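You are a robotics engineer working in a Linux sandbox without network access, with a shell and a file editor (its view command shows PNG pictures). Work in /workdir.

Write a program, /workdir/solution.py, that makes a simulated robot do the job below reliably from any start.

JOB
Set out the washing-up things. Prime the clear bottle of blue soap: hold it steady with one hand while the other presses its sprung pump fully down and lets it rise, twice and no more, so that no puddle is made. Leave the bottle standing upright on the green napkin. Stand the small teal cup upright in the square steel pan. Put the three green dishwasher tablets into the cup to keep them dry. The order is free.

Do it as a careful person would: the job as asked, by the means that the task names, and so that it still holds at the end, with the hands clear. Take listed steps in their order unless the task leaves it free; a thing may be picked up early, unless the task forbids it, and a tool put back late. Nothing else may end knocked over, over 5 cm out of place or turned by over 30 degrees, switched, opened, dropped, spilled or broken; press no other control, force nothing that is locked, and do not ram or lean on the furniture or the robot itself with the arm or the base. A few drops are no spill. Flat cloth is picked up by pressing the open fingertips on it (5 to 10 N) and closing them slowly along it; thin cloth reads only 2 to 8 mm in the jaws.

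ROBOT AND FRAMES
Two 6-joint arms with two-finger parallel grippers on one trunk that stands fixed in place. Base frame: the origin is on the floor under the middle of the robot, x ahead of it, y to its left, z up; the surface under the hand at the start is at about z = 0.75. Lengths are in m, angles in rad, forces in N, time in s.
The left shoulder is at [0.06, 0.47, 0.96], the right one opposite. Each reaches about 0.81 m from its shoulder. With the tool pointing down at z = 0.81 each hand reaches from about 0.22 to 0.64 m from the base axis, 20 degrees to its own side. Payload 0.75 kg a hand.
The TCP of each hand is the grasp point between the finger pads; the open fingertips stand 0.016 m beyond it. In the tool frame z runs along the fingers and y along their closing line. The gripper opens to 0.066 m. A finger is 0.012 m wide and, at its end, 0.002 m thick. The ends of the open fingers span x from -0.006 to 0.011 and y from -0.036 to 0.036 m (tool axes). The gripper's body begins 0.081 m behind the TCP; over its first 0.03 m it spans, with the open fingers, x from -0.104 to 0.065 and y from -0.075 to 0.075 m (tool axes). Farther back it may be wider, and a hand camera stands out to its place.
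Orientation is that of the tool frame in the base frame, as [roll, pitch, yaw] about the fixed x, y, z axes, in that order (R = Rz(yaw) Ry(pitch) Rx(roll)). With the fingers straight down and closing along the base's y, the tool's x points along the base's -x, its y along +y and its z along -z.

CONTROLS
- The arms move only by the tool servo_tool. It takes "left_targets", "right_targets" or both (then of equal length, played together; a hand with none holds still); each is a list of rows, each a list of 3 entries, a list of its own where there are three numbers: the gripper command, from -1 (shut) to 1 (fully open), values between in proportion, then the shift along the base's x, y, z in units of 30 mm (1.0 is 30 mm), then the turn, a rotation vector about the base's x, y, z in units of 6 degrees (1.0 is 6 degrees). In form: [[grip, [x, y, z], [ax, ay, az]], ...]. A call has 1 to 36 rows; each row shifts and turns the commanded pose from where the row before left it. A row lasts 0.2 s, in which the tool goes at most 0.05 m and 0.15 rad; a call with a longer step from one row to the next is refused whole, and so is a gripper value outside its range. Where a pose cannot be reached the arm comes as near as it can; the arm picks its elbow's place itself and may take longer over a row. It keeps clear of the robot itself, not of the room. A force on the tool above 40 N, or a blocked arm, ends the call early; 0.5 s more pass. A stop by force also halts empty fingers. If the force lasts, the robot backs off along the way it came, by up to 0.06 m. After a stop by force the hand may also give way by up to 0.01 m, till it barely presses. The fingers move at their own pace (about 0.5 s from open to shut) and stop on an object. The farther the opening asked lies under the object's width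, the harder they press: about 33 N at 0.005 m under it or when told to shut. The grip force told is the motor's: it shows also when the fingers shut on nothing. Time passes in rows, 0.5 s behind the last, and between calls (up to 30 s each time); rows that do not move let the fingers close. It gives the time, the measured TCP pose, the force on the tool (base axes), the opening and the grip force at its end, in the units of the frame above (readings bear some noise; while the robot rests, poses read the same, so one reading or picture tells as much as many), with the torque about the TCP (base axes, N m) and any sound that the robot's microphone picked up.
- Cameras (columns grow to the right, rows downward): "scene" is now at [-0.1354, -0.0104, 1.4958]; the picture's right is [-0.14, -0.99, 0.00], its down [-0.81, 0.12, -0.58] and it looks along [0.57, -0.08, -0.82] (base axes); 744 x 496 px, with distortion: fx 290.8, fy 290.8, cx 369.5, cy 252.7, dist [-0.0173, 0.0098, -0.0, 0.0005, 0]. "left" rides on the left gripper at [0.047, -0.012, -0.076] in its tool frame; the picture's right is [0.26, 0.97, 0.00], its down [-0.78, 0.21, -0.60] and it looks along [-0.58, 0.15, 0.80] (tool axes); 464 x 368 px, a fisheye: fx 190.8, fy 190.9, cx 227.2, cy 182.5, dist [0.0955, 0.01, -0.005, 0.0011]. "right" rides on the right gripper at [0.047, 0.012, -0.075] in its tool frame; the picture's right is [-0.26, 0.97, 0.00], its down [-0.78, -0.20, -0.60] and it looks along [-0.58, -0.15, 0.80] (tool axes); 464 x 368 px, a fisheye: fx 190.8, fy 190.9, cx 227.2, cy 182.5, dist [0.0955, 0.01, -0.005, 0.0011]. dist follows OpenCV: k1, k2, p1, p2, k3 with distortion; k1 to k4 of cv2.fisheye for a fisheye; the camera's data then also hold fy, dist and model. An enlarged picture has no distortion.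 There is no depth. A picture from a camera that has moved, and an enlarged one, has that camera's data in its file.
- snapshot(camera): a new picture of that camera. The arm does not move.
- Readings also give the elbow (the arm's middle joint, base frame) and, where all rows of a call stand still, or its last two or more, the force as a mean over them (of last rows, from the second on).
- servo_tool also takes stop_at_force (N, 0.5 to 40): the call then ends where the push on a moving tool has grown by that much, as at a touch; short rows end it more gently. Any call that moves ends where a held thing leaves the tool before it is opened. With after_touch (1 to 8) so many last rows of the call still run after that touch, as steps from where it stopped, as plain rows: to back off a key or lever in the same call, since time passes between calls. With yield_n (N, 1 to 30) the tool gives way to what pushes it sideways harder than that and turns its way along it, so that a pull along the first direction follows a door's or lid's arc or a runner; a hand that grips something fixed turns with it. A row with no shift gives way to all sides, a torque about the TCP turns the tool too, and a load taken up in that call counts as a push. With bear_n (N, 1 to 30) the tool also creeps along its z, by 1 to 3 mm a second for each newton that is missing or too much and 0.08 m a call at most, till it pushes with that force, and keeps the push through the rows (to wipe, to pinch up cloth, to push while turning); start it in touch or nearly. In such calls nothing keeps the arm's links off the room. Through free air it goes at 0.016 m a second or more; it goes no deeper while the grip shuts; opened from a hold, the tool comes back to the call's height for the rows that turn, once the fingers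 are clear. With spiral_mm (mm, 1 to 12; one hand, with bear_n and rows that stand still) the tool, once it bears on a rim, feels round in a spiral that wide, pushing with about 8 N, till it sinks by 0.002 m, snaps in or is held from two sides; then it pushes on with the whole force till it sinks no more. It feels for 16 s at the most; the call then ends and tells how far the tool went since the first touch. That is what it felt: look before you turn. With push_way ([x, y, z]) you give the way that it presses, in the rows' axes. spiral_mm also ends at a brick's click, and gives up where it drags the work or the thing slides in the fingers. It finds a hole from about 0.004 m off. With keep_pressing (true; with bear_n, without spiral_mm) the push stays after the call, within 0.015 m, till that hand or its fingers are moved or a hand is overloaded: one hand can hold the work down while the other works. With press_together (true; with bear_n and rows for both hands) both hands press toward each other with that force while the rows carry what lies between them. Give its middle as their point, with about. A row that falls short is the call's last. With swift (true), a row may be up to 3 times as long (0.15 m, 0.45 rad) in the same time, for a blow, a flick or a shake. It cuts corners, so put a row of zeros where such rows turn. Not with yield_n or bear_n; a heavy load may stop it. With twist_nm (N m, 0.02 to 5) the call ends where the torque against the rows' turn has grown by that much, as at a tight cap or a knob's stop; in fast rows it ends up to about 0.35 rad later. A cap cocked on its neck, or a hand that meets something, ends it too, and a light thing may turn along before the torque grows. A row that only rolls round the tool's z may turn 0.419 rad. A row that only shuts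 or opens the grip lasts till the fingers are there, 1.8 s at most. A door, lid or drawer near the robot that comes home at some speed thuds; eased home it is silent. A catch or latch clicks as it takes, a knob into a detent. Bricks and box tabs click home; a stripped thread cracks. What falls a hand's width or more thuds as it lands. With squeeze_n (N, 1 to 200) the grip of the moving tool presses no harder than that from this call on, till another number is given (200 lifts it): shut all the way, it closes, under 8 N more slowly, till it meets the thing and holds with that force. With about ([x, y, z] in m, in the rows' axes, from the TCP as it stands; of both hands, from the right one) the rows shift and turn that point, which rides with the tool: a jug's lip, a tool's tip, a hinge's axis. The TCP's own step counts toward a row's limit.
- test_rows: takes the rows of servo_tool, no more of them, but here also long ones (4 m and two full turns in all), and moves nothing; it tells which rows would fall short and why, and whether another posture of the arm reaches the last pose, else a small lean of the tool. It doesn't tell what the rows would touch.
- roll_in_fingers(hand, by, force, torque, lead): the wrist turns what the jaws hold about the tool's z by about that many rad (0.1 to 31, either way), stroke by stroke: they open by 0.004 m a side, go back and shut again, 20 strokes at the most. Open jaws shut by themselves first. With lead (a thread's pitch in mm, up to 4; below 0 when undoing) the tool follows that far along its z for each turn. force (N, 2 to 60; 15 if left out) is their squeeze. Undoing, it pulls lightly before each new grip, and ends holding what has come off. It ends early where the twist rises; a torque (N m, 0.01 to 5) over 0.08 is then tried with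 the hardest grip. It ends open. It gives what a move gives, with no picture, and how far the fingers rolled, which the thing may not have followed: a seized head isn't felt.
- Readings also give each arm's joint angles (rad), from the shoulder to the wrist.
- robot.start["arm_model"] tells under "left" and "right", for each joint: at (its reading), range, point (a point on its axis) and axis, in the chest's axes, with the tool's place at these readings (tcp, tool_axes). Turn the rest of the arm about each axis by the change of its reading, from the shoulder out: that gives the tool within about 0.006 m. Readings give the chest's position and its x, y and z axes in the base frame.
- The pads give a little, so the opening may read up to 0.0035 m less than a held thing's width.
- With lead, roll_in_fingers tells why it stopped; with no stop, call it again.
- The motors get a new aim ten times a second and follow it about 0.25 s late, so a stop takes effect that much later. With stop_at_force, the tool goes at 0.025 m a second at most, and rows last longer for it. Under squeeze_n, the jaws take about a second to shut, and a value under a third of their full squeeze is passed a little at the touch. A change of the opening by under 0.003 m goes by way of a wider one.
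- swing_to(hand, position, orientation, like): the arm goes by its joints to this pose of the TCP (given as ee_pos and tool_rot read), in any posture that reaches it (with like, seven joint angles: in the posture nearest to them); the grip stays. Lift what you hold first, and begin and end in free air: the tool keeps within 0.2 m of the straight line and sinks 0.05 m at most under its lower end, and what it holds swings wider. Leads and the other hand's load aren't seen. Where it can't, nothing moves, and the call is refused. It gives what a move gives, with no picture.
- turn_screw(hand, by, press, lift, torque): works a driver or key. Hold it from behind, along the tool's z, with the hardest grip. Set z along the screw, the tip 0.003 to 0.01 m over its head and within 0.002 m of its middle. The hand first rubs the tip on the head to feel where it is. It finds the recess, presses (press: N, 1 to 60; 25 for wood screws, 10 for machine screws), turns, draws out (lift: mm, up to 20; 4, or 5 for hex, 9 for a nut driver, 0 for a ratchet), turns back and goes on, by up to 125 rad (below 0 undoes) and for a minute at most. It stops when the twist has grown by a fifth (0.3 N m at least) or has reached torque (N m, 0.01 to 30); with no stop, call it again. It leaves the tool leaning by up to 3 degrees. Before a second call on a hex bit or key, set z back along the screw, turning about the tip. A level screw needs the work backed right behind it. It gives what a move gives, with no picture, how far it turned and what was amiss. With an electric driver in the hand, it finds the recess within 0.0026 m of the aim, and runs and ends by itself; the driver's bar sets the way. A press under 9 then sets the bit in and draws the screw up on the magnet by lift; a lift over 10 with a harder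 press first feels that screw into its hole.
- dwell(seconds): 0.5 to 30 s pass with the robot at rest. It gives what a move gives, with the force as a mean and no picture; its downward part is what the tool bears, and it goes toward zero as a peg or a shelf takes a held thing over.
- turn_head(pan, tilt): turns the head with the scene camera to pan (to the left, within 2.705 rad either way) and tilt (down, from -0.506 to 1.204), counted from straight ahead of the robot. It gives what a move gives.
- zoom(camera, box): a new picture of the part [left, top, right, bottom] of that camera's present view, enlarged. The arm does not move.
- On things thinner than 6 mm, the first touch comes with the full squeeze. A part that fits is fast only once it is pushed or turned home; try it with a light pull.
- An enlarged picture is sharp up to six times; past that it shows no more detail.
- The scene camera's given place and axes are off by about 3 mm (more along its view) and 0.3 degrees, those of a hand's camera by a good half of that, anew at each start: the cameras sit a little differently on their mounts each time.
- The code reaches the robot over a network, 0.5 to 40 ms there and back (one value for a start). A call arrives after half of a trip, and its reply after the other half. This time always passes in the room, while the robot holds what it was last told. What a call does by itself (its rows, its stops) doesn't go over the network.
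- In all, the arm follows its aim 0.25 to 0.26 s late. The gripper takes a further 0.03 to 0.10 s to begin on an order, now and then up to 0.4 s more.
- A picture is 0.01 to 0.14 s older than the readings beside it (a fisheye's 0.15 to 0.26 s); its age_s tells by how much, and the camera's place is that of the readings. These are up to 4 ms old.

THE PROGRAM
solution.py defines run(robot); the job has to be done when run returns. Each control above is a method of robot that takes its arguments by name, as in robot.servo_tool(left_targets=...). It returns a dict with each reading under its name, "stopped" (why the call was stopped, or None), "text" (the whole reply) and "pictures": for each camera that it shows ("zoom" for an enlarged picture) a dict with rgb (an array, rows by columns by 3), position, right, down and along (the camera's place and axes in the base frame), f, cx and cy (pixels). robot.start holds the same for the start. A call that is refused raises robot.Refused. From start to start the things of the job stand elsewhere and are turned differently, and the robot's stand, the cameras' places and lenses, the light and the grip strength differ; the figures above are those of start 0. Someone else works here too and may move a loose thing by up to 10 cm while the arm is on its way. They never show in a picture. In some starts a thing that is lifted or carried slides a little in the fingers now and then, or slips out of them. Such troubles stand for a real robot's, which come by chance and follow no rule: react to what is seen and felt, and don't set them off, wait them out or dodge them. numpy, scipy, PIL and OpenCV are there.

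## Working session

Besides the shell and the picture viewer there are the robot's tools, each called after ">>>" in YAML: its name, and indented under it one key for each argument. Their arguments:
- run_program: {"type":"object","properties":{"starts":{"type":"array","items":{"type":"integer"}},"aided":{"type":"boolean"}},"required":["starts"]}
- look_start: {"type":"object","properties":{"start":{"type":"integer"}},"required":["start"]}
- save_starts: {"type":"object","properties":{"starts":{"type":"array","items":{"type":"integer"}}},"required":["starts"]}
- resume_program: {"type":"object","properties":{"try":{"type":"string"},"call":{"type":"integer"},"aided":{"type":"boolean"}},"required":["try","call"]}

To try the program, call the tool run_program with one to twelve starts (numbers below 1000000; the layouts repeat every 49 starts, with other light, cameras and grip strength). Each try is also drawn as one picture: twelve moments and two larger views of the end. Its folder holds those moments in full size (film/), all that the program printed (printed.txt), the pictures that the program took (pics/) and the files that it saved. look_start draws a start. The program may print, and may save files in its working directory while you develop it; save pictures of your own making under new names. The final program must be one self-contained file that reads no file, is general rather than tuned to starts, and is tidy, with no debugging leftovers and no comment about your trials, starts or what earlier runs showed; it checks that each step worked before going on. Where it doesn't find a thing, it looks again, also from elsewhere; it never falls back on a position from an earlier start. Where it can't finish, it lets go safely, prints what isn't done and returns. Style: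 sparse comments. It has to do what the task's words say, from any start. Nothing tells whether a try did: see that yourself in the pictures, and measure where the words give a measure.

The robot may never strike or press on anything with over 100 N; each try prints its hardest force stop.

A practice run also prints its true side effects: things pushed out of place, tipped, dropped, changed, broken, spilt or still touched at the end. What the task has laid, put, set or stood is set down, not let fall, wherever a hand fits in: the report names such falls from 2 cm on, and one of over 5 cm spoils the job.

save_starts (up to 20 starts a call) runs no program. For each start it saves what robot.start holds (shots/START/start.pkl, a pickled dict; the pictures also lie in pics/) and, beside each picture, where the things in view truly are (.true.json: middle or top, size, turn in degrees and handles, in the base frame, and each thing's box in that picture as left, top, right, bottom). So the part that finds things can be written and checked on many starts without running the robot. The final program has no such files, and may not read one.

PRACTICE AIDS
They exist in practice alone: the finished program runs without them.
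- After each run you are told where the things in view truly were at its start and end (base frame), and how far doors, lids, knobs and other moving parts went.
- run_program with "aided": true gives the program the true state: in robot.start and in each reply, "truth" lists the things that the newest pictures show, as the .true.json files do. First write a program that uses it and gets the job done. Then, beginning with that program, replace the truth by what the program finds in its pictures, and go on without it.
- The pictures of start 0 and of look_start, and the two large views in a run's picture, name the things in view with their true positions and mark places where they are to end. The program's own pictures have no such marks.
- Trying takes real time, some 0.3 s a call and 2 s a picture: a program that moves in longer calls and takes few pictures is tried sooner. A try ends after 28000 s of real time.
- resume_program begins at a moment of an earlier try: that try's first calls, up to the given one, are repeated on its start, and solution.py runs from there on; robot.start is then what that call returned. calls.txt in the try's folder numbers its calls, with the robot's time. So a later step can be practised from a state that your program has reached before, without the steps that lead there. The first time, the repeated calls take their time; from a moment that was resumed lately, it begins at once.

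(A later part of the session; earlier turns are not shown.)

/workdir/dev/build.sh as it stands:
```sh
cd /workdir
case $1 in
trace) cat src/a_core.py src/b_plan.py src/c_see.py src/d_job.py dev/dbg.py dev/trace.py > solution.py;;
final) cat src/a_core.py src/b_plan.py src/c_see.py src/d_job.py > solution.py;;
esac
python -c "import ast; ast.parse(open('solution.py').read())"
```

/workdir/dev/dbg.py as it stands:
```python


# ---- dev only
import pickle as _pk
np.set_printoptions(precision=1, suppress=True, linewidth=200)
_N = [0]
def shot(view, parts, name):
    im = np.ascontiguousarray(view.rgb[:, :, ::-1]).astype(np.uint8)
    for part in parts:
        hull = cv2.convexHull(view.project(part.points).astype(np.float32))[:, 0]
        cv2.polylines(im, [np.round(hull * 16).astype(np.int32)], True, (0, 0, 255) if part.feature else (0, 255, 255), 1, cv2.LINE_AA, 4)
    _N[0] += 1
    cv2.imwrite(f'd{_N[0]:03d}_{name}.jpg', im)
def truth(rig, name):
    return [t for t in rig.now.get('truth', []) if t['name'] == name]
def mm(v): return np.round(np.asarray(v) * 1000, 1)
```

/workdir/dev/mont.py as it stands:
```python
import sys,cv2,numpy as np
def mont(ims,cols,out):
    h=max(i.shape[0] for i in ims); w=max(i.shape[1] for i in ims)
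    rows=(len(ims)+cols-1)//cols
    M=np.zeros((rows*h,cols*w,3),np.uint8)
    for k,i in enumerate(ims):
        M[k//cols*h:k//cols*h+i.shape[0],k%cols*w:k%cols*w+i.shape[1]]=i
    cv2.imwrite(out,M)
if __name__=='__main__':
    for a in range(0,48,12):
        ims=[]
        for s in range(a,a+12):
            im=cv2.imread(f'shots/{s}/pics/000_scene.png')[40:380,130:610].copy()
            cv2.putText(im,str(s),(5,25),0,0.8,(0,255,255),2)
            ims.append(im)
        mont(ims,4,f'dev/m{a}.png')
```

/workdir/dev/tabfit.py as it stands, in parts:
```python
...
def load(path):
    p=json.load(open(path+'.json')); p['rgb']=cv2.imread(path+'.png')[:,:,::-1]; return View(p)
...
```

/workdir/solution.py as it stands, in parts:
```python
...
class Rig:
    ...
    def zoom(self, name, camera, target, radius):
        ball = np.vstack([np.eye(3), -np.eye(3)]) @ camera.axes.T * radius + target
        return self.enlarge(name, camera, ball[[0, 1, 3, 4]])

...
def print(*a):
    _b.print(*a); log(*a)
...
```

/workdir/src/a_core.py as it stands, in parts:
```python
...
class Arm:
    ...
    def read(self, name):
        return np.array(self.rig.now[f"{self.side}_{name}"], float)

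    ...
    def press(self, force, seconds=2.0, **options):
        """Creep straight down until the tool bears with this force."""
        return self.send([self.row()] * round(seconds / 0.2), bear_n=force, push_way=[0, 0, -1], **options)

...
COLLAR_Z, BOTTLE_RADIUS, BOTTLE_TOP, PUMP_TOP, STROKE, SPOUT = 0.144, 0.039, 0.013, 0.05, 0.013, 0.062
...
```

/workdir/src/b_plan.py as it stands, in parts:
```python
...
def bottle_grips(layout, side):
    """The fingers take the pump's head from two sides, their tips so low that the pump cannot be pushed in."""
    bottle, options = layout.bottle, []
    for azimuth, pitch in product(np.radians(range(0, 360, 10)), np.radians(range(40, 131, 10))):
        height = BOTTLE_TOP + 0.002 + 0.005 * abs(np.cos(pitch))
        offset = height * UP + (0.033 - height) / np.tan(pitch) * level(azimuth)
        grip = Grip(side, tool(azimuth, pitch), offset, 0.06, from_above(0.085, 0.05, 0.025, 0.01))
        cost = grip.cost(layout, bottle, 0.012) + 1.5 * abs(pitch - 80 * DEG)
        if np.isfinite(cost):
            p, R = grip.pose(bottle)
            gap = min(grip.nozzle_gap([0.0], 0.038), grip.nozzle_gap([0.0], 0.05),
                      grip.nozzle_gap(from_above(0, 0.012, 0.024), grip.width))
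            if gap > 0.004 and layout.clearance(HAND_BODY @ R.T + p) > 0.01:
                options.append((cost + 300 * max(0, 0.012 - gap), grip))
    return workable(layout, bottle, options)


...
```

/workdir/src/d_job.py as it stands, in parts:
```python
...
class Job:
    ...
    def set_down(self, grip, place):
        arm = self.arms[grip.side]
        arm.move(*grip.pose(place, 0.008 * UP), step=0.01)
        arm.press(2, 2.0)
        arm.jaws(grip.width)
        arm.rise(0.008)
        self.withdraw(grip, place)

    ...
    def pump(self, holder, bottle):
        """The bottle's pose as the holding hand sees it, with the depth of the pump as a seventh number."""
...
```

View /workdir/runs/025_start256/film.png

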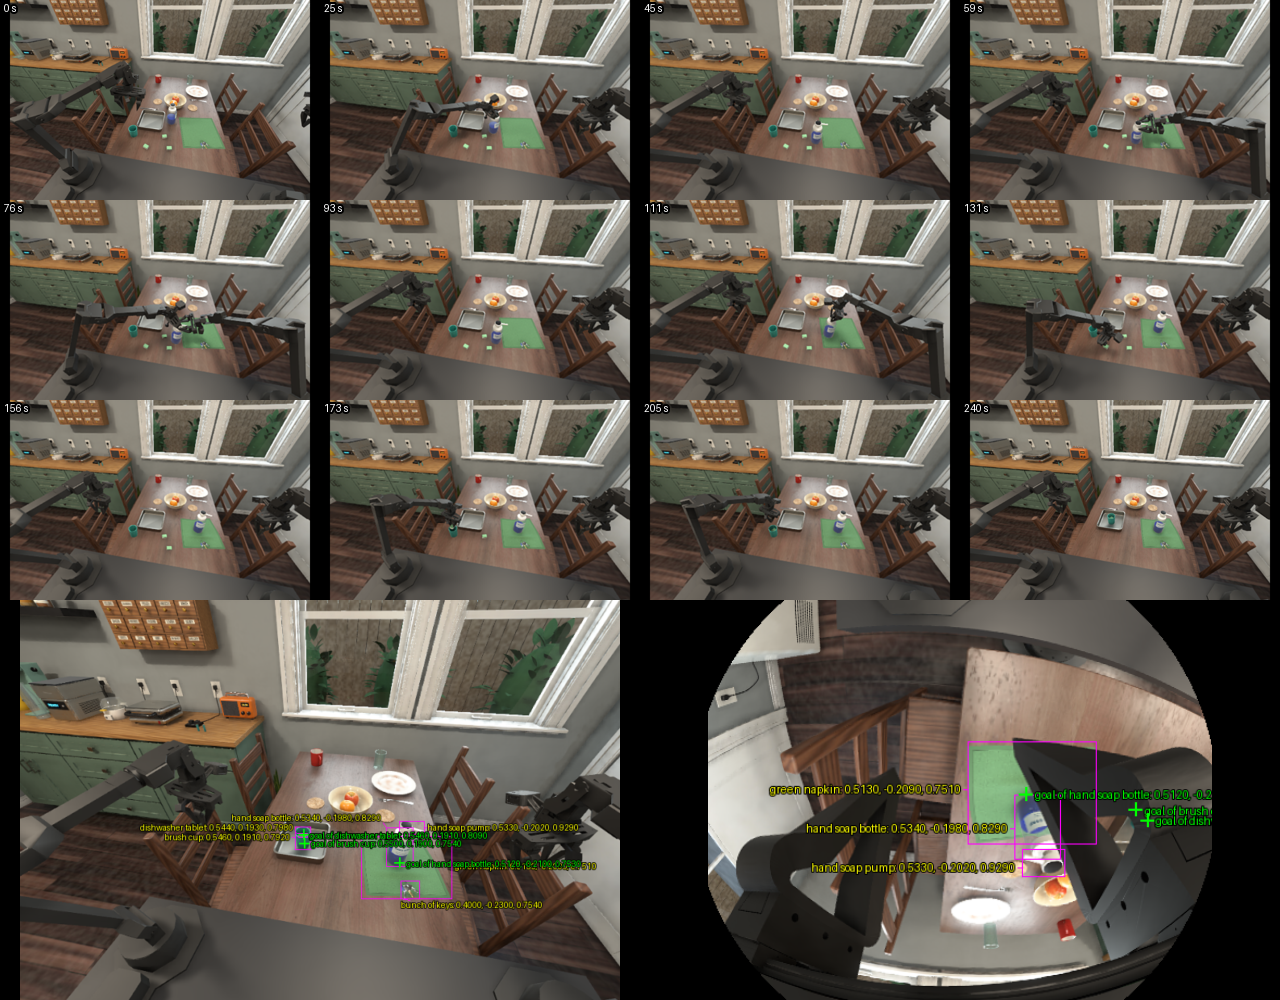

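```bash
cd /workdir && grep -vE "^  d[0-9]+ see" runs/025_start256/trace.txt | cut -c1-170 | sed -n 1,75p
```

```text
SURVEY s001 {'bot': '582 29 353', 'cup': '398 305 -0', 'pan': '548 195 -0', 'nap': '518 -205 8'} ['308 182 72', '416 66 108', '324 20 100'] [([396.7, -232.9], 41)] gap 33
   truth bot 585 24 750 t0; pump 0.0; nap 520 -210 1.00; cup 400 300 750 t0; tab 311 179 750 t0; tab 326 15 750 t0; tab 418 61 750 t0; key 400 -230 748 t4
CARRY t=3 call 5 the bottle left lift 0.018 to [417.  -26.2] turn -75
 l jaws[0.06] c6 p [ 281.5  399.  1095.1] w 60.1 g 0.1 F [ 4.5 -2.8  0.8] | 
 l go c8 off [ 0.9  0.1 -8.5] w 60.1 | pan 550 190 750 t0
 l go c10 off [-1.2  1.7  1.7] w 60.1 | 
 l go c12 off [-1.6 -0.5  4.5] w 60.1 | 
 l go c14 off [-1.   0.2  0.7] w 60.1 | 
 l go c16 off [-1.  -0.6  3. ] w 60.1 | 
  FINAL bot err [-0.6 -0.7 -0.4] q 0.63 pitch 40 stretch 0.564
 l jaws[0.0] c18 p [588.8  22.  926.7] w 37.0 g 33.2 F [-4.7  5.7  4.9] | pump 0.1
 l go c19 off [-0.4 -1.1 -3.5] w 37.0 | bot 584 23 761 t1
  d006 INHAND bot [0.2 0.3 0.7] lean [ 0.1 -0. ] q 0.63 
 l go c22 off [-1.5 -1.1 -4.3] w 37.0 | bot 494 -6 754 t2
  d007 INHAND bot [ 1.  -0.9 -0.2] lean [-0.3 -0.8] q 0.79 bot 494 -7 754 t2
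 l go c25 off [1.9 0.9 1.1] w 37.0 | bot 411 -29 758 t3
  d008 INHAND bot [ 0.2 -1.5 -0.5] lean [-0.5 -0.5] q 0.72 
 l press[2.0, 2.0] c28 p [416.3 -37.9 933.2] w 37.0 g 33.5 F [ 4.2 -1.2  3.3] | bot 408 -29 749 t3; pump 0.4
 l jaws[0.06] c29 p [414.9 -38.6 932.7] w 59.8 g 0.0 F [ 1.3 -0.6  3.4] | bot 405 -26 750 t0
 l rise[0.008] c32 p [414.2 -37.8 944. ] w 59.8 g 0.0 F [ 3.5 -3.  -6.8] | 
 l go c33 off [ 0.9 -2.1  5. ] w 59.8 | 
 l go c34 off [ 1.1 -1.  -1.1] w 59.8 | 
SURVEY s009 {'bot': '402 -21 277', 'cup': '397 305 -0', 'pan': '548 195 -0', 'nap': '518 -205 8'} ['308 184 72', '416 66 108', '324 20 100'] [([396.7, -232.9], 41)] gap 9
   truth bot 405 -26 750 t0; pump 0.0; nap 520 -210 1.00; cup 400 300 750 t0; tab 311 179 750 t0; tab 326 15 750 t0; tab 418 61 750 t0; key 400 -230 748 t4
PRIME t=40 call 36 
 l jaws[0.0] c37 p [ 282.6  399.  1095.3] w 0.0 g 22.7 F [ 6.9 -3.3  2.9] | 
 r jaws[0.06] c38 p [ 280.9 -400.1 1095.5] w 60.1 g 0.0 F [ 1.6 -0.9  0.4] | 
 r go c41 off [-1.9 -0.4 -2.2] w 60.1 | 
 r go c43 off [ 1.2 -0.1  0.5] w 60.1 | 
 r go c45 off [ 0.5  0.6 -0.6] w 60.1 | 
 r go c47 off [-0.9 -1.4 -1.2] w 60.1 | 
 r go c49 off [0.5 0.6 1.8] w 60.1 | 
 r go c51 off [0.8 0.8 1.9] w 60.1 | 
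  FINAL bot err [-2.8 -0.2 -1.1] q 0.69 pitch 27 stretch 0.437
 r press[10] c53 p [414.1 -45.8 918. ] w 60.1 g 0.1 F [-3.5 -4.2 13.8] | 
  pump depth -2.0 tips [-0.9 -4.7 19.5] Fh [-3.5 -4.2 13.8] 
 l go c57 off [ 0.5  0.5 -0.2] w 0.0 | 
 l go c59 off [-1.1  0.3 -1.2] w 0.0 | 
 l go c61 off [-1.4 -0.2 -0.9] w 0.0 | 
 l go c63 off [1.7 2.3 0.9] w 0.0 | 
  FINAL bot err [-0.5  2.6  1.6] q 0.84 pitch 54 stretch 0.510
 l press[12] c65 p [404.1 -20.8 954.5] w 0.0 g 22.9 F [-0.8  0.1 13.3] | pump 13.0
  pump depth 12.4 tips [ 0.2 -4.5 19.3] Fh [-2.4 -3.3 12.8] 
 l rise[0.028] c69 p [403.7 -19.2 986.6] w 0.0 g 23.0 F [-2.   2.  -6.3] | 
  pump depth -2.0 tips [ 0.3 -4.6 19.5] Fh [-2.4 -2.3 13.6] 
 l go c72 off [-1.2  0.8 -1.7] w 0.0 | 
 l press[12] c73 p [400.1 -23.2 954.8] w 0.0 g 23.1 F [ 4.6 -6.2 13.8] | bot 406 -27 750 t0
  pump depth 12.4 tips [ 1.6 -4.4 19.3] Fh [-1.5 -1.5 13. ] 
 l rise[0.028] c77 p [398.4 -21.9 987.5] w 0.0 g 22.9 F [ 0.   0.9 -7.6] | bot 406 -26 750 t0
  pump depth -2.0 tips [ 0.4 -4.5 19.5] Fh [-4.3 -3.2 13.2] 
 l go c79 off [0.  0.2 1.5] w 0.0 | 
 l go c80 off [-0.3 -1.  -0.5] w 0.0 | 
 r rise[0.01] c85 p [411.2 -48.8 933.3] w 60.1 g 0.1 F [-0.1  0.1 -9. ] | 
 r go c86 off [ 0.4 -2.5  0.5] w 60.1 | 
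 r go c87 off [-0.3  0.2  1. ] w 60.1 | 
SURVEY s019 {'bot': '403 -21 276', 'cup': '397 305 -0', 'pan': '548 195 -0', 'nap': '518 -205 8'} ['308 184 72', '416 66 108', '324 20 100'] [([396.7, -232.9], 41)] gap 8
   truth bot 406 -26 750 t0; pump 0.0; nap 520 -210 1.00; cup 400 300 750 t0; tab 311 179 750 t0; tab 326 15 750 t0; tab 418 61 750 t0; key 400 -230 748 t4
CARRY t=93 call 90 the bottle right lift 0.018 to [ 517.7 -204.9] turn 4
 r jaws[0.06] c91 p [ 282.8 -398.6 1094.3] w 60.1 g 0.1 F [7.  2.2 3.5] | 
 r go c93 off [-0.  -0.5 -2.2] w 60.1 | 
 r go c95 off [ 0.9 -1.7 -2.9] w 60.1 | 
 r go c97 off [-1.6 -1.3 -0.7] w 60.1 | 
 r go c99 off [ 0.7 -0.4  4.2] w 60.1 | 
 r go c101 off [-0.5  0.1  2.7] w 60.1 | 
  FINAL bot err [ 0.3  0.7 -0.7] q 0.67 pitch 69 stretch 0.535
 r jaws[0.0] c103 p [405.6 -17.  929.2] w 37.4 g 33.3 F [1.9 1.1 9.8] | bot 407 -24 750 t1; pump 0.2
 r go c104 off [ 1.8 -1.  -2.3] w 37.4 | bot 410 -29 762 t1
  d024 INHAND bot [ 1.2 -1.2  0.8] lean [ 0.  -0.1] q 0.70 
 r go c107 off [ 1.2 -0.8 -0. ] w 37.4 | bot 465 -118 765 t0
  d025 INHAND bot [ 1.4 -1.2  0.7] lean [ 0.  -0.1] q 0.71 
 r go c110 off [-0.2 -2.4 -1.1] w 37.4 | bot 520 -211 764 t1
  d026 INHAND bot [ 1.5 -1.3  0.7] lean [ 0. -0.] q 0.74 
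 r press[2.0, 2.0] c113 p [ 519.6 -198.4  928.6] w 37.4 g 33.2 F [-4.5 -1.9  2.7] | bot 518 -205 750 t1; pump 0.1
 r jaws[0.06] c114 p [ 519.1 -198.   928.8] w 60.3 g 0.1 F [-5.7 -2.2  0.9] | bot 521 -204 750 t0
 r rise[0.008] c115 p [ 516.7 -199.1  935.6] w 60.3 g 0.1 F [-15.7  -6.7  -6.9] | bot 530 -199 750 t3; nap 513 -209 0.97
```

```bash
cd /workdir && grep -vE "^  d[0-9]+ see" runs/025_start256/trace.txt | cut -c1-170 | sed -n 76,82p; for r in 024_start200 024_start202 024_start205 025_start251 025_start261 025_start271; do echo $r; grep -vE "^  d[0-9]+ see" runs/$r/trace.txt | grep -A4 -E "press\[2.0|press\[4" | grep -B1 -A3 "jaws\[0.06\]" | cut -c1-150; done; sed -n 110,118p runs/025_start256/calls.txt | cut -c1-400
```

```text
 r go c116 off [ 4.2 -1.2 -1.5] w 60.3 | bot 534 -198 750 t0
 r go c117 off [-1.2  1.6 -0.7] w 60.3 | 
SURVEY s027 {'bot': '531 -193 259', 'cup': '398 305 -0', 'pan': '548 195 -0', 'nap': '518 -206 7'} ['308 184 72', '414 66 108', '324 20 100'] [([397.4, -231.7], 41), ([62
   truth bot 534 -198 750 t0; pump 0.0; nap 513 -209 0.97; cup 400 300 750 t0; tab 311 179 750 t0; tab 326 15 750 t0; tab 418 61 750 t0; key 400 -230 748 t4
FETCH t=123 call 119 
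 l jaws[0.044] c120 p [ 281.   399.6 1095.8] w 43.9 g 0.1 F [ 7.4 -3.7  4.7] | 
 l go c122 off [ 0.7 -0.1 -0.2] w 43.9 | 
024_start200
 r press[4.0, 2.6] c28 p [394.4 -83.9 927.3] w 37.6 g 23.2 F [3.5 1.7 7.5] | bot 390 -88 750 t2; pump 0.2
 r jaws[0.06] c29 p [394.1 -84.1 927.4] w 59.7 g 0.1 F [-3.2 -3.2 -2.1] | bot 388 -90 750 t0
 r rise[0.008] c31 p [393.5 -85.2 935.3] w 59.7 g 0.1 F [-2.4 -2.1 -7.4] | 
 r go c32 off [ 1.6 -1.  -3.3] w 59.7 | 
 r go c33 off [-0.3  1.6  0.7] w 59.7 | 
--
 r press[4.0, 2.6] c106 p [ 520.3 -256.7  925.3] w 37.6 g 22.6 F [ 1.6 -0.5  9. ] | bot 519 -261 750 t1; nap 520 -260 1.00
 r jaws[0.06] c107 p [ 520.5 -256.7  926. ] w 60.5 g 0.0 F [-4.1 -0.5 -0.3] | bot 519 -261 750 t0
 r rise[0.008] c109 p [ 518.1 -257.   937.1] w 60.5 g 0.1 F [-10.1  -4.1  -5.5] | 
 r go c110 off [ 2.  -0.7 -1.3] w 60.5 | 
 r go c111 off [ 0.6 -1.   0.5] w 60.5 | 
024_start202
 r press[4.0, 2.6] c33 p [ 378.  -144.1  923.9] w 37.0 g 33.3 F [-2.9  1.4  7.3] | bot 367 -133 750 t2
 r jaws[0.06] c34 p [ 377.9 -144.   923.9] w 60.0 g 0.0 F [ 0.2  0.3 -1.2] | bot 367 -130 750 t0
 r rise[0.008] c36 p [ 376.6 -146.6  931.9] w 60.0 g 0.2 F [  0.1  -0.2 -10.1] | 
 r go c37 off [0.1 1.3 0. ] w 60.0 | 
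 r go c38 off [-0.4  1.3 -0.9] w 60.0 | 
--
 r press[4.0, 2.6] c113 p [ 577.5 -215.6  925.1] w 37.4 g 33.2 F [9.3 4.4 9.7] | bot 573 -216 750 t1; pump 0.2
 r jaws[0.06] c114 p [ 577.9 -216.5  925.6] w 60.4 g 0.0 F [8.4 4.5 3.3] | bot 571 -211 750 t0; nap 569 -210 1.00
 r rise[0.008] c116 p [ 575.  -217.7  933.3] w 60.4 g 0.0 F [-10.2  -5.3  -5.6] | bot 573 -211 750 t0; nap 565 -208 1.00
 r go c117 off [-1.4  3.4 -3.2] w 60.4 | 
 r go c118 off [ 2.5 -2.4  2.5] w 60.4 | 
024_start205
 r press[4.0, 2.6] c28 p [441.8 -70.7 920.8] w 37.4 g 33.3 F [5.5 5.2 9. ] | bot 445 -74 750 t1
 r jaws[0.06] c29 p [443.5 -70.6 920.8] w 60.3 g 0.1 F [10.8  8.  10.2] | bot 445 -72 750 t1
 r rise[0.008] c31 p [441.3 -74.  931.5] w 60.3 g 0.1 F [-11.2 -11.   -6.2] | bot 447 -72 750 t0
 r go c32 off [ 1.7  1.2 -3.3] w 60.3 | 
 r go c33 off [-0.4  0.9  1.4] w 60.3 | 
--
 r press[4.0, 2.6] c58 p [446.1 -79.2 922.8] w 37.2 g 33.2 F [0.5 2.6 3.3] | bot 445 -88 750 t0
 r jaws[0.06] c59 p [446.5 -79.5 922.8] w 60.3 g 0.2 F [5.6 6.3 3.4] | 
 r rise[0.008] c60 p [446.  -80.4 929.6] w 60.3 g 0.2 F [-12.5 -12.   -6.8] | 
 r go c61 off [-0.1  1.5  4.6] w 60.3 | 
 r go c62 off [-0.8  2.3  0.7] w 60.3 | 
--
 r press[4.0, 2.6] c141 p [ 578.9 -252.3  923.8] w 37.2 g 32.4 F [6.6 2.9 7.3] | bot 578 -258 750 t1
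 r jaws[0.06] c142 p [ 579.3 -254.6  924.1] w 60.1 g 0.2 F [15.6  6.6 10.1] | bot 576 -257 750 t1
 r rise[0.008] c144 p [ 576.4 -255.7  937.2] w 60.3 g 0.1 F [-18.   -6.9  -6. ] | bot 576 -256 750 t0
 r go c145 off [1.6 2.2 1. ] w 60.3 | 
 r go c146 off [ 1.4 -0.2 -1.8] w 60.3 | 
025_start251
 r press[2.0, 2.0] c33 p [ 375.5 -143.8  927.8] w 37.4 g 21.8 F [0.5 3.1 4.2] | bot 369 -133 753 t2
 r jaws[0.06] c34 p [ 375.4 -144.1  927.6] w 60.5 g 0.0 F [ 0.9  0.4 -0.2] | bot 373 -129 750 t0
 r rise[0.008] c36 p [ 375.5 -145.2  936.2] w 60.5 g 0.1 F [  0.1   0.1 -10.7] | 
 r go c37 off [-0.2  0.9  0.1] w 60.5 | 
 r go c38 off [0.9 0.2 0. ] w 60.5 | 
--
 r press[2.0, 2.0] c113 p [ 574.  -212.6  925.4] w 37.4 g 21.9 F [4.  1.3 4.9] | bot 568 -212 750 t1; nap 573 -208 1.00; key 460 -227 747 t4
 r jaws[0.06] c114 p [ 574.1 -212.4  925.5] w 59.7 g 0.0 F [-6.  -2.9 -1.1] | bot 567 -213 750 t0; nap 574 -208 1.00
 r rise[0.008] c116 p [ 573.1 -213.3  936.9] w 59.7 g 0.0 F [-10.9  -6.   -6.5] | key 461 -228 747 t4
 r go c117 off [ 0.7  3.1 -0.5] w 59.7 | 
 r go c118 off [1.3 0.2 0.7] w 59.7 | 
025_start261
 l press[2.0, 2.0] c132 p [361.1 -54.9 925. ] w 37.5 g 27.4 F [ 1.1 -0.1  8.7] | bot 365 -44 750 t1; nap 519 -160 1.00
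 l jaws[0.06] c133 p [361.1 -55.2 924.9] w 59.4 g 0.0 F [ 2.8 -2.3  4. ] | bot 364 -43 750 t0
 l rise[0.008] c136 p [359.5 -54.1 935.5] w 59.4 g 0.0 F [ 0.9 -1.5 -7.9] | 
 l go c137 off [ 1.5 -0.9  0.3] w 59.4 | 
 l go c138 off [ 1.4 -1.5  0.4] w 59.4 | 
--
 r press[2.0, 2.0] c163 p [323.6 -92.4 925.3] w 37.5 g 28.2 F [3.3 5.3 7.4] | bot 317 -89 750 t1
 r jaws[0.06] c164 p [323.3 -92.2 925.2] w 60.3 g 0.1 F [-1.1 -0.6  3.4] | bot 317 -88 750 t0
 r rise[0.008] c166 p [321.9 -95.8 934.3] w 60.3 g 0.0 F [-3.7 -4.6 -8.5] | bot 317 -87 750 t0
 r go c167 off [2.4 1.2 2.8] w 60.3 | 
 r go c168 off [-1.9  2.1 -0.6] w 60.3 | 
--
 r press[2.0, 2.0] c243 p [ 529.7 -166.   925.1] w 37.5 g 27.6 F [21.3 14.5  5. ] | bot 527 -165 750 t1
 r jaws[0.06] c244 p [ 529.8 -165.9  924.5] w 60.3 g 0.1 F [17.1 12.3  3.1] | bot 527 -166 750 t0
 r rise[0.008] c245 p [ 528.  -167.3  931. ] w 60.3 g 0.2 F [-5.8 -4.4 -8.5] | bot 527 -167 750 t0
 r go c246 off [-1.3  4.   1.7] w 60.3 | 
 r go c247 off [ 2.1 -0.8 -0.3] w 60.3 | 
025_start271
 r press[2.0, 2.0] c35 p [ 372.3 -187.3  938.1] w 38.7 g 32.8 F [1.6 2.  4.4] | bot 369 -190 756 t1
 r jaws[0.06] c36 p [ 371.9 -187.9  937.5] w 59.5 g 0.1 F [ 0.  -1.4  0.8] | bot 372 -189 750 t0
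 r rise[0.008] c38 p [ 371.2 -188.9  947.1] w 59.5 g 0.1 F [ -0.8  -0.5 -10.3] | 
 r go c39 off [ 1.1 -0.2 -0.4] w 59.5 | 
 r go c40 off [-1.9  2.5  0.9] w 59.5 | 
--
 r press[2.0, 2.0] c117 p [ 578.5 -262.2  925.7] w 37.4 g 32.8 F [4.4 3.4 5.1] | bot 576 -263 750 t1
 r jaws[0.06] c118 p [ 578.7 -261.4  925.9] w 60.2 g 0.0 F [13.1  4.8  4.2] | bot 577 -262 750 t0
 r rise[0.008] c119 p [ 576.5 -263.   933.9] w 60.2 g 0.1 F [-18.   -7.1  -6.4] | 
 r go c120 off [-2.1  1.9 -0.7] w 60.2 | 
 r go c121 off [ 1.1 -0.   1.6] w 60.2 | 
110 113.7 s servo_tool
111 113.7 s zoom
112 114.6 s servo_tool
113 117.1 s servo_tool
114 118.0 s servo_tool
115 119.2 s servo_tool
116 120.3 s servo_tool
117 121.5 s servo_tool
118 123.4 s swing_to
```

```bash
cd /workdir && cat dev/e16.py | head -60; cat dev/show.py | head -30; ls runs/025_start256/film; sed -n 113,116p runs/025_start256/calls.txt
```

```text
def run(robot):
    job = Job(robot)
    job.rest()
    rig = job.rig
    L = survey(rig)
    extra = {}
    if L.bottle is not None:
        rig.zoom('scene', rig.scene, L.bottle[:3] - 0.04 * UP, 0.13)
        extra['bottle'] = rig.now['pictures']['zoom']
    _pk.dump(extra, open('extra.pkl', 'wb'))
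import sys,glob,cv2,numpy as np,os
sys.path.insert(0,'/workdir/dev')
from mont import mont
# show.py run cols width pattern...
run=glob.glob(f'/workdir/runs/{sys.argv[1]}*')[0]; cols=int(sys.argv[2]); W=int(sys.argv[3])
fs=[]
for pat in sys.argv[4:]: fs+=sorted(glob.glob(f'{run}/{pat}'))
ims=[]
for f in fs:
    im=cv2.imread(f); s=W/im.shape[1]; im=cv2.resize(im,None,fx=s,fy=s,interpolation=cv2.INTER_AREA if s<1 else cv2.INTER_CUBIC)
    cv2.putText(im,os.path.basename(f)[:-4],(4,14),0,0.5,(0,255,255),1); ims.append(im)
mont(ims,cols,'/workdir/dev/v.png'); print(len(ims))
00_0s.png
01_25s.png
02_45s.png
03_59s.png
04_76s.png
05_93s.png
06_111s.png
07_131s.png
08_156s.png
09_173s.png
10_205s.png
11_240s.png
113 117.1 s servo_tool
114 118.0 s servo_tool
115 119.2 s servo_tool
116 120.3 s servo_tool
```

```bash
cd /workdir && cat > dev/e17.py <<'E'
import numpy as np
def tr(r):
    out=[]
    for t in r.get('truth',[]):
        if t['name']=='hand soap bottle': out.append('bot %s z%.1f t%s yaw%s'%(np.round(np.array(t['centre'][:2])*1e3,1),t['foot_top_z'][0]*1e3,t.get('tilt'),t.get('turn')))
        if t['name']=='green napkin': out.append('nap %s %.2f'%(np.round(np.array(t['centre'][:2])*1e3,1),t['lies_open']))
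    return '%.1f '%r['time']+'; '.join(out)
def run(robot):
    print(tr(robot.start))
    for i in range(8):
        robot.dwell(seconds=0.6)
        r=robot.zoom(camera='scene',box=[380,220,520,340])
        print(tr(r))
E
cp dev/e17.py solution.py; python -c "
import json,glob
t=json.load(open(glob.glob('shots/0/pics/*scene*.true.json')[0]))
print([x for x in (t if isinstance(t,list) else t['things']) if 'bottle' in x['name']])"
```

```text
[{'name': 'hand soap bottle', 'centre': [0.389, -0.027, 0.828], 'size': [0.078, 0.078, 0.157], 'yaw': 178.0, 'tilt': 0, 'foot_top_z': [0.75, 0.907], 'box': [335, 215, 364, 263]}]
```

>>> resume_program:
  try: "025_start256"
  call: 114
  aided: true

```text
start 256: the program crashed; ended at 119 s after 2 calls; force stops 0; side effects: hand soap is still touched; picture: runs/026_start256/film.png
truly, at the start (base frame, m): hand soap bottle middle [0.585, 0.024, 0.828], turned 84.0 degrees; hand soap pump middle [0.589, 0.023, 0.928], slid to -0.0 (shut 0.0, open 0.013); green napkin middle [0.52, -0.21, 0.75], its own corners [[0.647, -0.041, 0.75], [0.35, -0.083, 0.75], [0.392, -0.38, 0.75], [0.689, -0.338, 0.75]], 100% lying open; brush cup middle [0.4, 0.3, 0.788], turned 180.0 degrees; cakepan top [0.55, 0.19, 0.754], turned 180.0 degrees; dishwasher tablet middle [0.311, 0.179, 0.758], turned -110.0 degrees; dishwasher tablet middle [0.326, 0.015, 0.758], turned 101.0 degrees; dishwasher tablet middle [0.418, 0.061, 0.758], turned -72.0 degrees
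truly, at the end (base frame, m): hand soap bottle middle [0.521, -0.204, 0.829], turned 11.0 degrees; hand soap pump middle [0.522, -0.208, 0.929], slid to -0.0 (shut 0.0, open 0.013); green napkin middle [0.52, -0.21, 0.75], its own corners [[0.647, -0.041, 0.75], [0.35, -0.083, 0.75], [0.392, -0.379, 0.75], [0.689, -0.338, 0.75]], 100% lying open; brush cup middle [0.4, 0.3, 0.788], turned 180.0 degrees; cakepan top [0.55, 0.19, 0.754], turned 180.0 degrees; dishwasher tablet middle [0.311, 0.179, 0.758], turned -110.0 degrees; dishwasher tablet middle [0.326, 0.015, 0.758], turned 101.0 degrees; dishwasher tablet middle [0.418, 0.061, 0.758], turned -72.0 degrees; bunch of keys middle [0.4, -0.23, 0.754], turned -150.0 degrees; cork coaster middle [0.8, -0.17, 0.753], turned 180.0 degrees; orange middle [0.784, 0.021, 0.793], turned -180.0 degrees; fruit bowl middle [0.82, 0.01, 0.788], turned 180.0 degrees; apple middle [0.856, 0.003, 0.793], turned 178.0 degrees; cake pan middle [0.55, 0.19, 0.772], turned 180.0 degrees; fork middle [0.93, -0.23, 0.756], turned 0.0 degrees
truly, parts that move: hand soap pump slides from 0 (shut) to 13 (open) mm: -0 at the start, -0 to 13 on the way, -0 at the end
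118.0 bot [ 521. -204.] z750.0 t0 yawNone; nap [ 520. -210.] 1.00
Traceback (most recent call last):
  File "solution.py", line 13, in run
    print(tr(r))
          ~~^^^
  File "solution.py", line 7, in tr
    return '%.1f '%r['time']+'; '.join(out)
                   ~^^^^^^^^
KeyError: 'time'
```

```bash
cd /workdir && sed -i "s/return '%.1f '%r\['time'\]+'; '.join(out)/return '; '.join(out)/; s/t.get('turn')/t.get('yaw')/" dev/e17.py && cp dev/e17.py solution.py && cat solution.py
```

```text
import numpy as np
def tr(r):
    out=[]
    for t in r.get('truth',[]):
        if t['name']=='hand soap bottle': out.append('bot %s z%.1f t%s yaw%s'%(np.round(np.array(t['centre'][:2])*1e3,1),t['foot_top_z'][0]*1e3,t.get('tilt'),t.get('yaw')))
        if t['name']=='green napkin': out.append('nap %s %.2f'%(np.round(np.array(t['centre'][:2])*1e3,1),t['lies_open']))
    return '; '.join(out)
def run(robot):
    print(tr(robot.start))
    for i in range(8):
        robot.dwell(seconds=0.6)
        r=robot.zoom(camera='scene',box=[380,220,520,340])
        print(tr(r))
```

>>> resume_program:
  try: "025_start256"
  call: 114
  aided: true

```text
start 256: the program ran to its end; ended at 127 s after 16 calls; force stops 0; side effects: hand soap is still touched; picture: runs/027_start256/film.png
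truly, at the start (base frame, m): hand soap bottle middle [0.585, 0.024, 0.828], turned 84.0 degrees; hand soap pump middle [0.589, 0.023, 0.928], slid to -0.0 (shut 0.0, open 0.013); green napkin middle [0.52, -0.21, 0.75], its own corners [[0.647, -0.041, 0.75], [0.35, -0.083, 0.75], [0.392, -0.38, 0.75], [0.689, -0.338, 0.75]], 100% lying open; brush cup middle [0.4, 0.3, 0.788], turned 180.0 degrees; cakepan top [0.55, 0.19, 0.754], turned 180.0 degrees; dishwasher tablet middle [0.311, 0.179, 0.758], turned -110.0 degrees; dishwasher tablet middle [0.326, 0.015, 0.758], turned 101.0 degrees; dishwasher tablet middle [0.418, 0.061, 0.758], turned -72.0 degrees
truly, at the end (base frame, m): hand soap bottle middle [0.521, -0.204, 0.829], turned 11.0 degrees; hand soap pump middle [0.522, -0.208, 0.929], slid to -0.0 (shut 0.0, open 0.013); green napkin middle [0.52, -0.21, 0.75], its own corners [[0.647, -0.041, 0.75], [0.35, -0.083, 0.75], [0.392, -0.379, 0.75], [0.689, -0.338, 0.75]], 100% lying open; brush cup middle [0.4, 0.3, 0.788], turned 180.0 degrees; cakepan top [0.55, 0.19, 0.754], turned 180.0 degrees; dishwasher tablet middle [0.311, 0.179, 0.758], turned -110.0 degrees; dishwasher tablet middle [0.326, 0.015, 0.758], turned 101.0 degrees; dishwasher tablet middle [0.418, 0.061, 0.758], turned -72.0 degrees; bunch of keys middle [0.4, -0.23, 0.754], turned -150.0 degrees; cork coaster middle [0.8, -0.17, 0.753], turned 180.0 degrees; orange middle [0.784, 0.021, 0.793], turned -180.0 degrees; fruit bowl middle [0.82, 0.01, 0.788], turned 180.0 degrees; apple middle [0.856, 0.003, 0.793], turned 178.0 degrees; cake pan middle [0.55, 0.19, 0.772], turned 180.0 degrees; fork middle [0.93, -0.23, 0.756], turned 0.0 degrees
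truly, parts that move: hand soap pump slides from 0 (shut) to 13 (open) mm: -0 at the start, -0 to -0 on the way, -0 at the end
bot [ 521. -204.] z750.0 t0 yaw11.0; nap [ 520. -210.] 1.00
bot [ 521. -204.] z750.0 t0 yaw11.0; nap [ 520. -210.] 1.00
bot [ 521. -204.] z750.0 t0 yaw11.0; nap [ 520. -210.] 1.00
bot [ 521. -204.] z750.0 t0 yaw11.0; nap [ 520. -210.] 1.00
bot [ 521. -204.] z750.0 t0 yaw11.0; nap [ 520. -210.] 1.00
bot [ 521. -204.] z750.0 t0 yaw11.0; nap [ 520. -210.] 1.00
bot [ 521. -204.] z750.0 t0 yaw11.0; nap [ 520. -210.] 1.00
bot [ 521. -204.] z750.0 t0 yaw11.0; nap [ 520. -210.] 1.00
bot [ 521. -204.] z750.0 t0 yaw11.0; nap [ 520. -210.] 1.00
```

```bash
cd /workdir && cat > dev/e17.py <<'E'
import numpy as np
np.set_printoptions(precision=1,suppress=True)
def tr(r):
    out=[]
    for t in r.get('truth',[]):
        if t['name']=='hand soap bottle': out.append('bot %s t%s yaw%s'%(np.round(np.array(t['centre'][:2])*1e3,1),t.get('tilt'),t.get('yaw')))
        if t['name']=='green napkin': out.append('nap %s'%(np.round(np.array(t['centre'][:2])*1e3,1)))
    return '; '.join(out)
def run(robot):
    r0=robot.start
    for i in range(9):
        r=robot.servo_tool(right_targets=[[0.82,[0,0,2/30],[0,0,0]]])
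        print(2*i+2,(np.array(r['right_ee_pos'])-r0['right_ee_pos'])*1e3,np.delete(np.array(r['right_joint angles'])-r0['right_joint angles'],2)*1e3,r['right_force'],tr(r))
E
cp dev/e17.py solution.py
```

```text
(no output)
```

>>> resume_program:
  try: "025_start256"
  call: 114
  aided: true

```text
start 256: the program ran to its end; ended at 125 s after 9 calls; force stops 0; side effects: none; picture: runs/028_start256/film.png
truly, at the start (base frame, m): hand soap bottle middle [0.585, 0.024, 0.828], turned 84.0 degrees; hand soap pump middle [0.589, 0.023, 0.928], slid to -0.0 (shut 0.0, open 0.013); green napkin middle [0.52, -0.21, 0.75], its own corners [[0.647, -0.041, 0.75], [0.35, -0.083, 0.75], [0.392, -0.38, 0.75], [0.689, -0.338, 0.75]], 100% lying open; brush cup middle [0.4, 0.3, 0.788], turned 180.0 degrees; cakepan top [0.55, 0.19, 0.754], turned 180.0 degrees; dishwasher tablet middle [0.311, 0.179, 0.758], turned -110.0 degrees; dishwasher tablet middle [0.326, 0.015, 0.758], turned 101.0 degrees; dishwasher tablet middle [0.418, 0.061, 0.758], turned -72.0 degrees
truly, at the end (base frame, m): hand soap bottle middle [0.521, -0.204, 0.829], turned 11.0 degrees; hand soap pump middle [0.522, -0.208, 0.929], slid to -0.0 (shut 0.0, open 0.013); green napkin middle [0.519, -0.21, 0.75], its own corners [[0.647, -0.042, 0.75], [0.355, -0.081, 0.75], [0.392, -0.379, 0.75], [0.688, -0.337, 0.75]], 100% lying open; brush cup middle [0.4, 0.3, 0.788], turned 180.0 degrees; cakepan top [0.55, 0.19, 0.754], turned 180.0 degrees; dishwasher tablet middle [0.311, 0.179, 0.758], turned -110.0 degrees; dishwasher tablet middle [0.326, 0.015, 0.758], turned 101.0 degrees; dishwasher tablet middle [0.418, 0.061, 0.758], turned -72.0 degrees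; bunch of keys middle [0.4, -0.23, 0.754], turned -150.0 degrees; cork coaster middle [0.8, -0.17, 0.753], turned 180.0 degrees; orange middle [0.784, 0.021, 0.793], turned -180.0 degrees; fruit bowl middle [0.82, 0.01, 0.788], turned 180.0 degrees; apple middle [0.856, 0.003, 0.793], turned 178.0 degrees; cake pan middle [0.55, 0.19, 0.772], turned 180.0 degrees
truly, parts that move: hand soap pump slides from 0 (shut) to 13 (open) mm: -0 at the start, -0 to -0 on the way, -0 at the end
2 [-0.5 -0.1  0. ] [0. 0. 0. 0. 4. 0.] [-9.1, -2.8, -1.2] bot [ 521. -204.] t0 yaw11.0; nap [ 520. -210.]
4 [-1.3 -0.2  0.9] [ 0.  0. -3.  0. 11.  2.] [-13.1, -5.0, -2.8] bot [ 521. -204.] t0 yaw11.0; nap [ 519. -210.]
6 [-1.7 -0.3  0.9] [ 0.  0. -3.  0. 12.  4.] [-10.0, -5.4, -4.1] bot [ 521. -204.] t0 yaw11.0; nap [ 519. -210.]
8 [-1.8 -0.1  3.2] [  0.   0. -10.   0.  23.   7.] [-14.1, -5.5, -4.0] bot [ 521. -204.] t0 yaw11.0; nap [ 519. -210.]
10 [-1.8 -0.2  3.9] [  0.   0. -14.   0.  26.   9.] [-13.8, -5.3, -4.4] bot [ 521. -204.] t0 yaw11.0; nap [ 519. -210.]
12 [-2.  -0.2  4.9] [  0.   0. -17.   0.  32.  11.] [-13.2, -5.9, -4.3] bot [ 521. -204.] t0 yaw11.0; nap [ 519. -210.]
14 [-2.1 -0.4  6.1] [  0.   0. -20.  -2.  37.  13.] [-12.3, -5.0, -4.9] bot [ 521. -204.] t0 yaw11.0; nap [ 519. -210.]
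16 [-1.9 -0.2  7.5] [  0.   0. -26.  -2.  42.  16.] [-11.0, -4.1, -6.1] bot [ 521. -204.] t0 yaw11.0; nap [ 519. -210.]
18 [-1.6 -0.1  9.5] [  0.   0. -33.  -3.  47.  18.] [-9.8, -3.6, -5.4] bot [ 521. -204.] t0 yaw11.0; nap [ 519. -210.]
```

```bash
cd /workdir && python - <<'E'
p='src/b_plan.py'; s=open(p).read()
s=s.replace("height = BOTTLE_TOP + 0.002 + 0.005 * abs(np.cos(pitch))","height = BOTTLE_TOP + 0.005 + 0.005 * abs(np.cos(pitch))")
s=s.replace('''"""The fingers take the pump's head from two sides, their tips so low that the pump cannot be pushed in."""''','''"""The fingers take the pump's head from two sides, their tips so low that they cannot work the pump."""''')
open(p,'w').write(s)
p='src/d_job.py'; s=open(p).read()
s=s.replace("arm.press(2, 2.0)","arm.press(2, 2.6)")
open(p,'w').write(s)
E
cat > dev/brief.sh <<'E'
# brief.sh RUNPREFIX : one line per set-down / anomaly
for d in /workdir/runs/$1*; do echo "== $(basename $d)"; grep -E "^(CARRY|LAY|Looking|Not done|STOP)|SOUND|press\[2.0|jaws\[0.06\].*bot|rise\[0.008\].*(bot|nap|cup)" $d/trace.txt | sed -E 's/ w [0-9.]+ g [0-9.]+//; s/ +/ /g' | cut -c1-150; done
E
sh dev/build.sh trace
```

```text
(no output)
```

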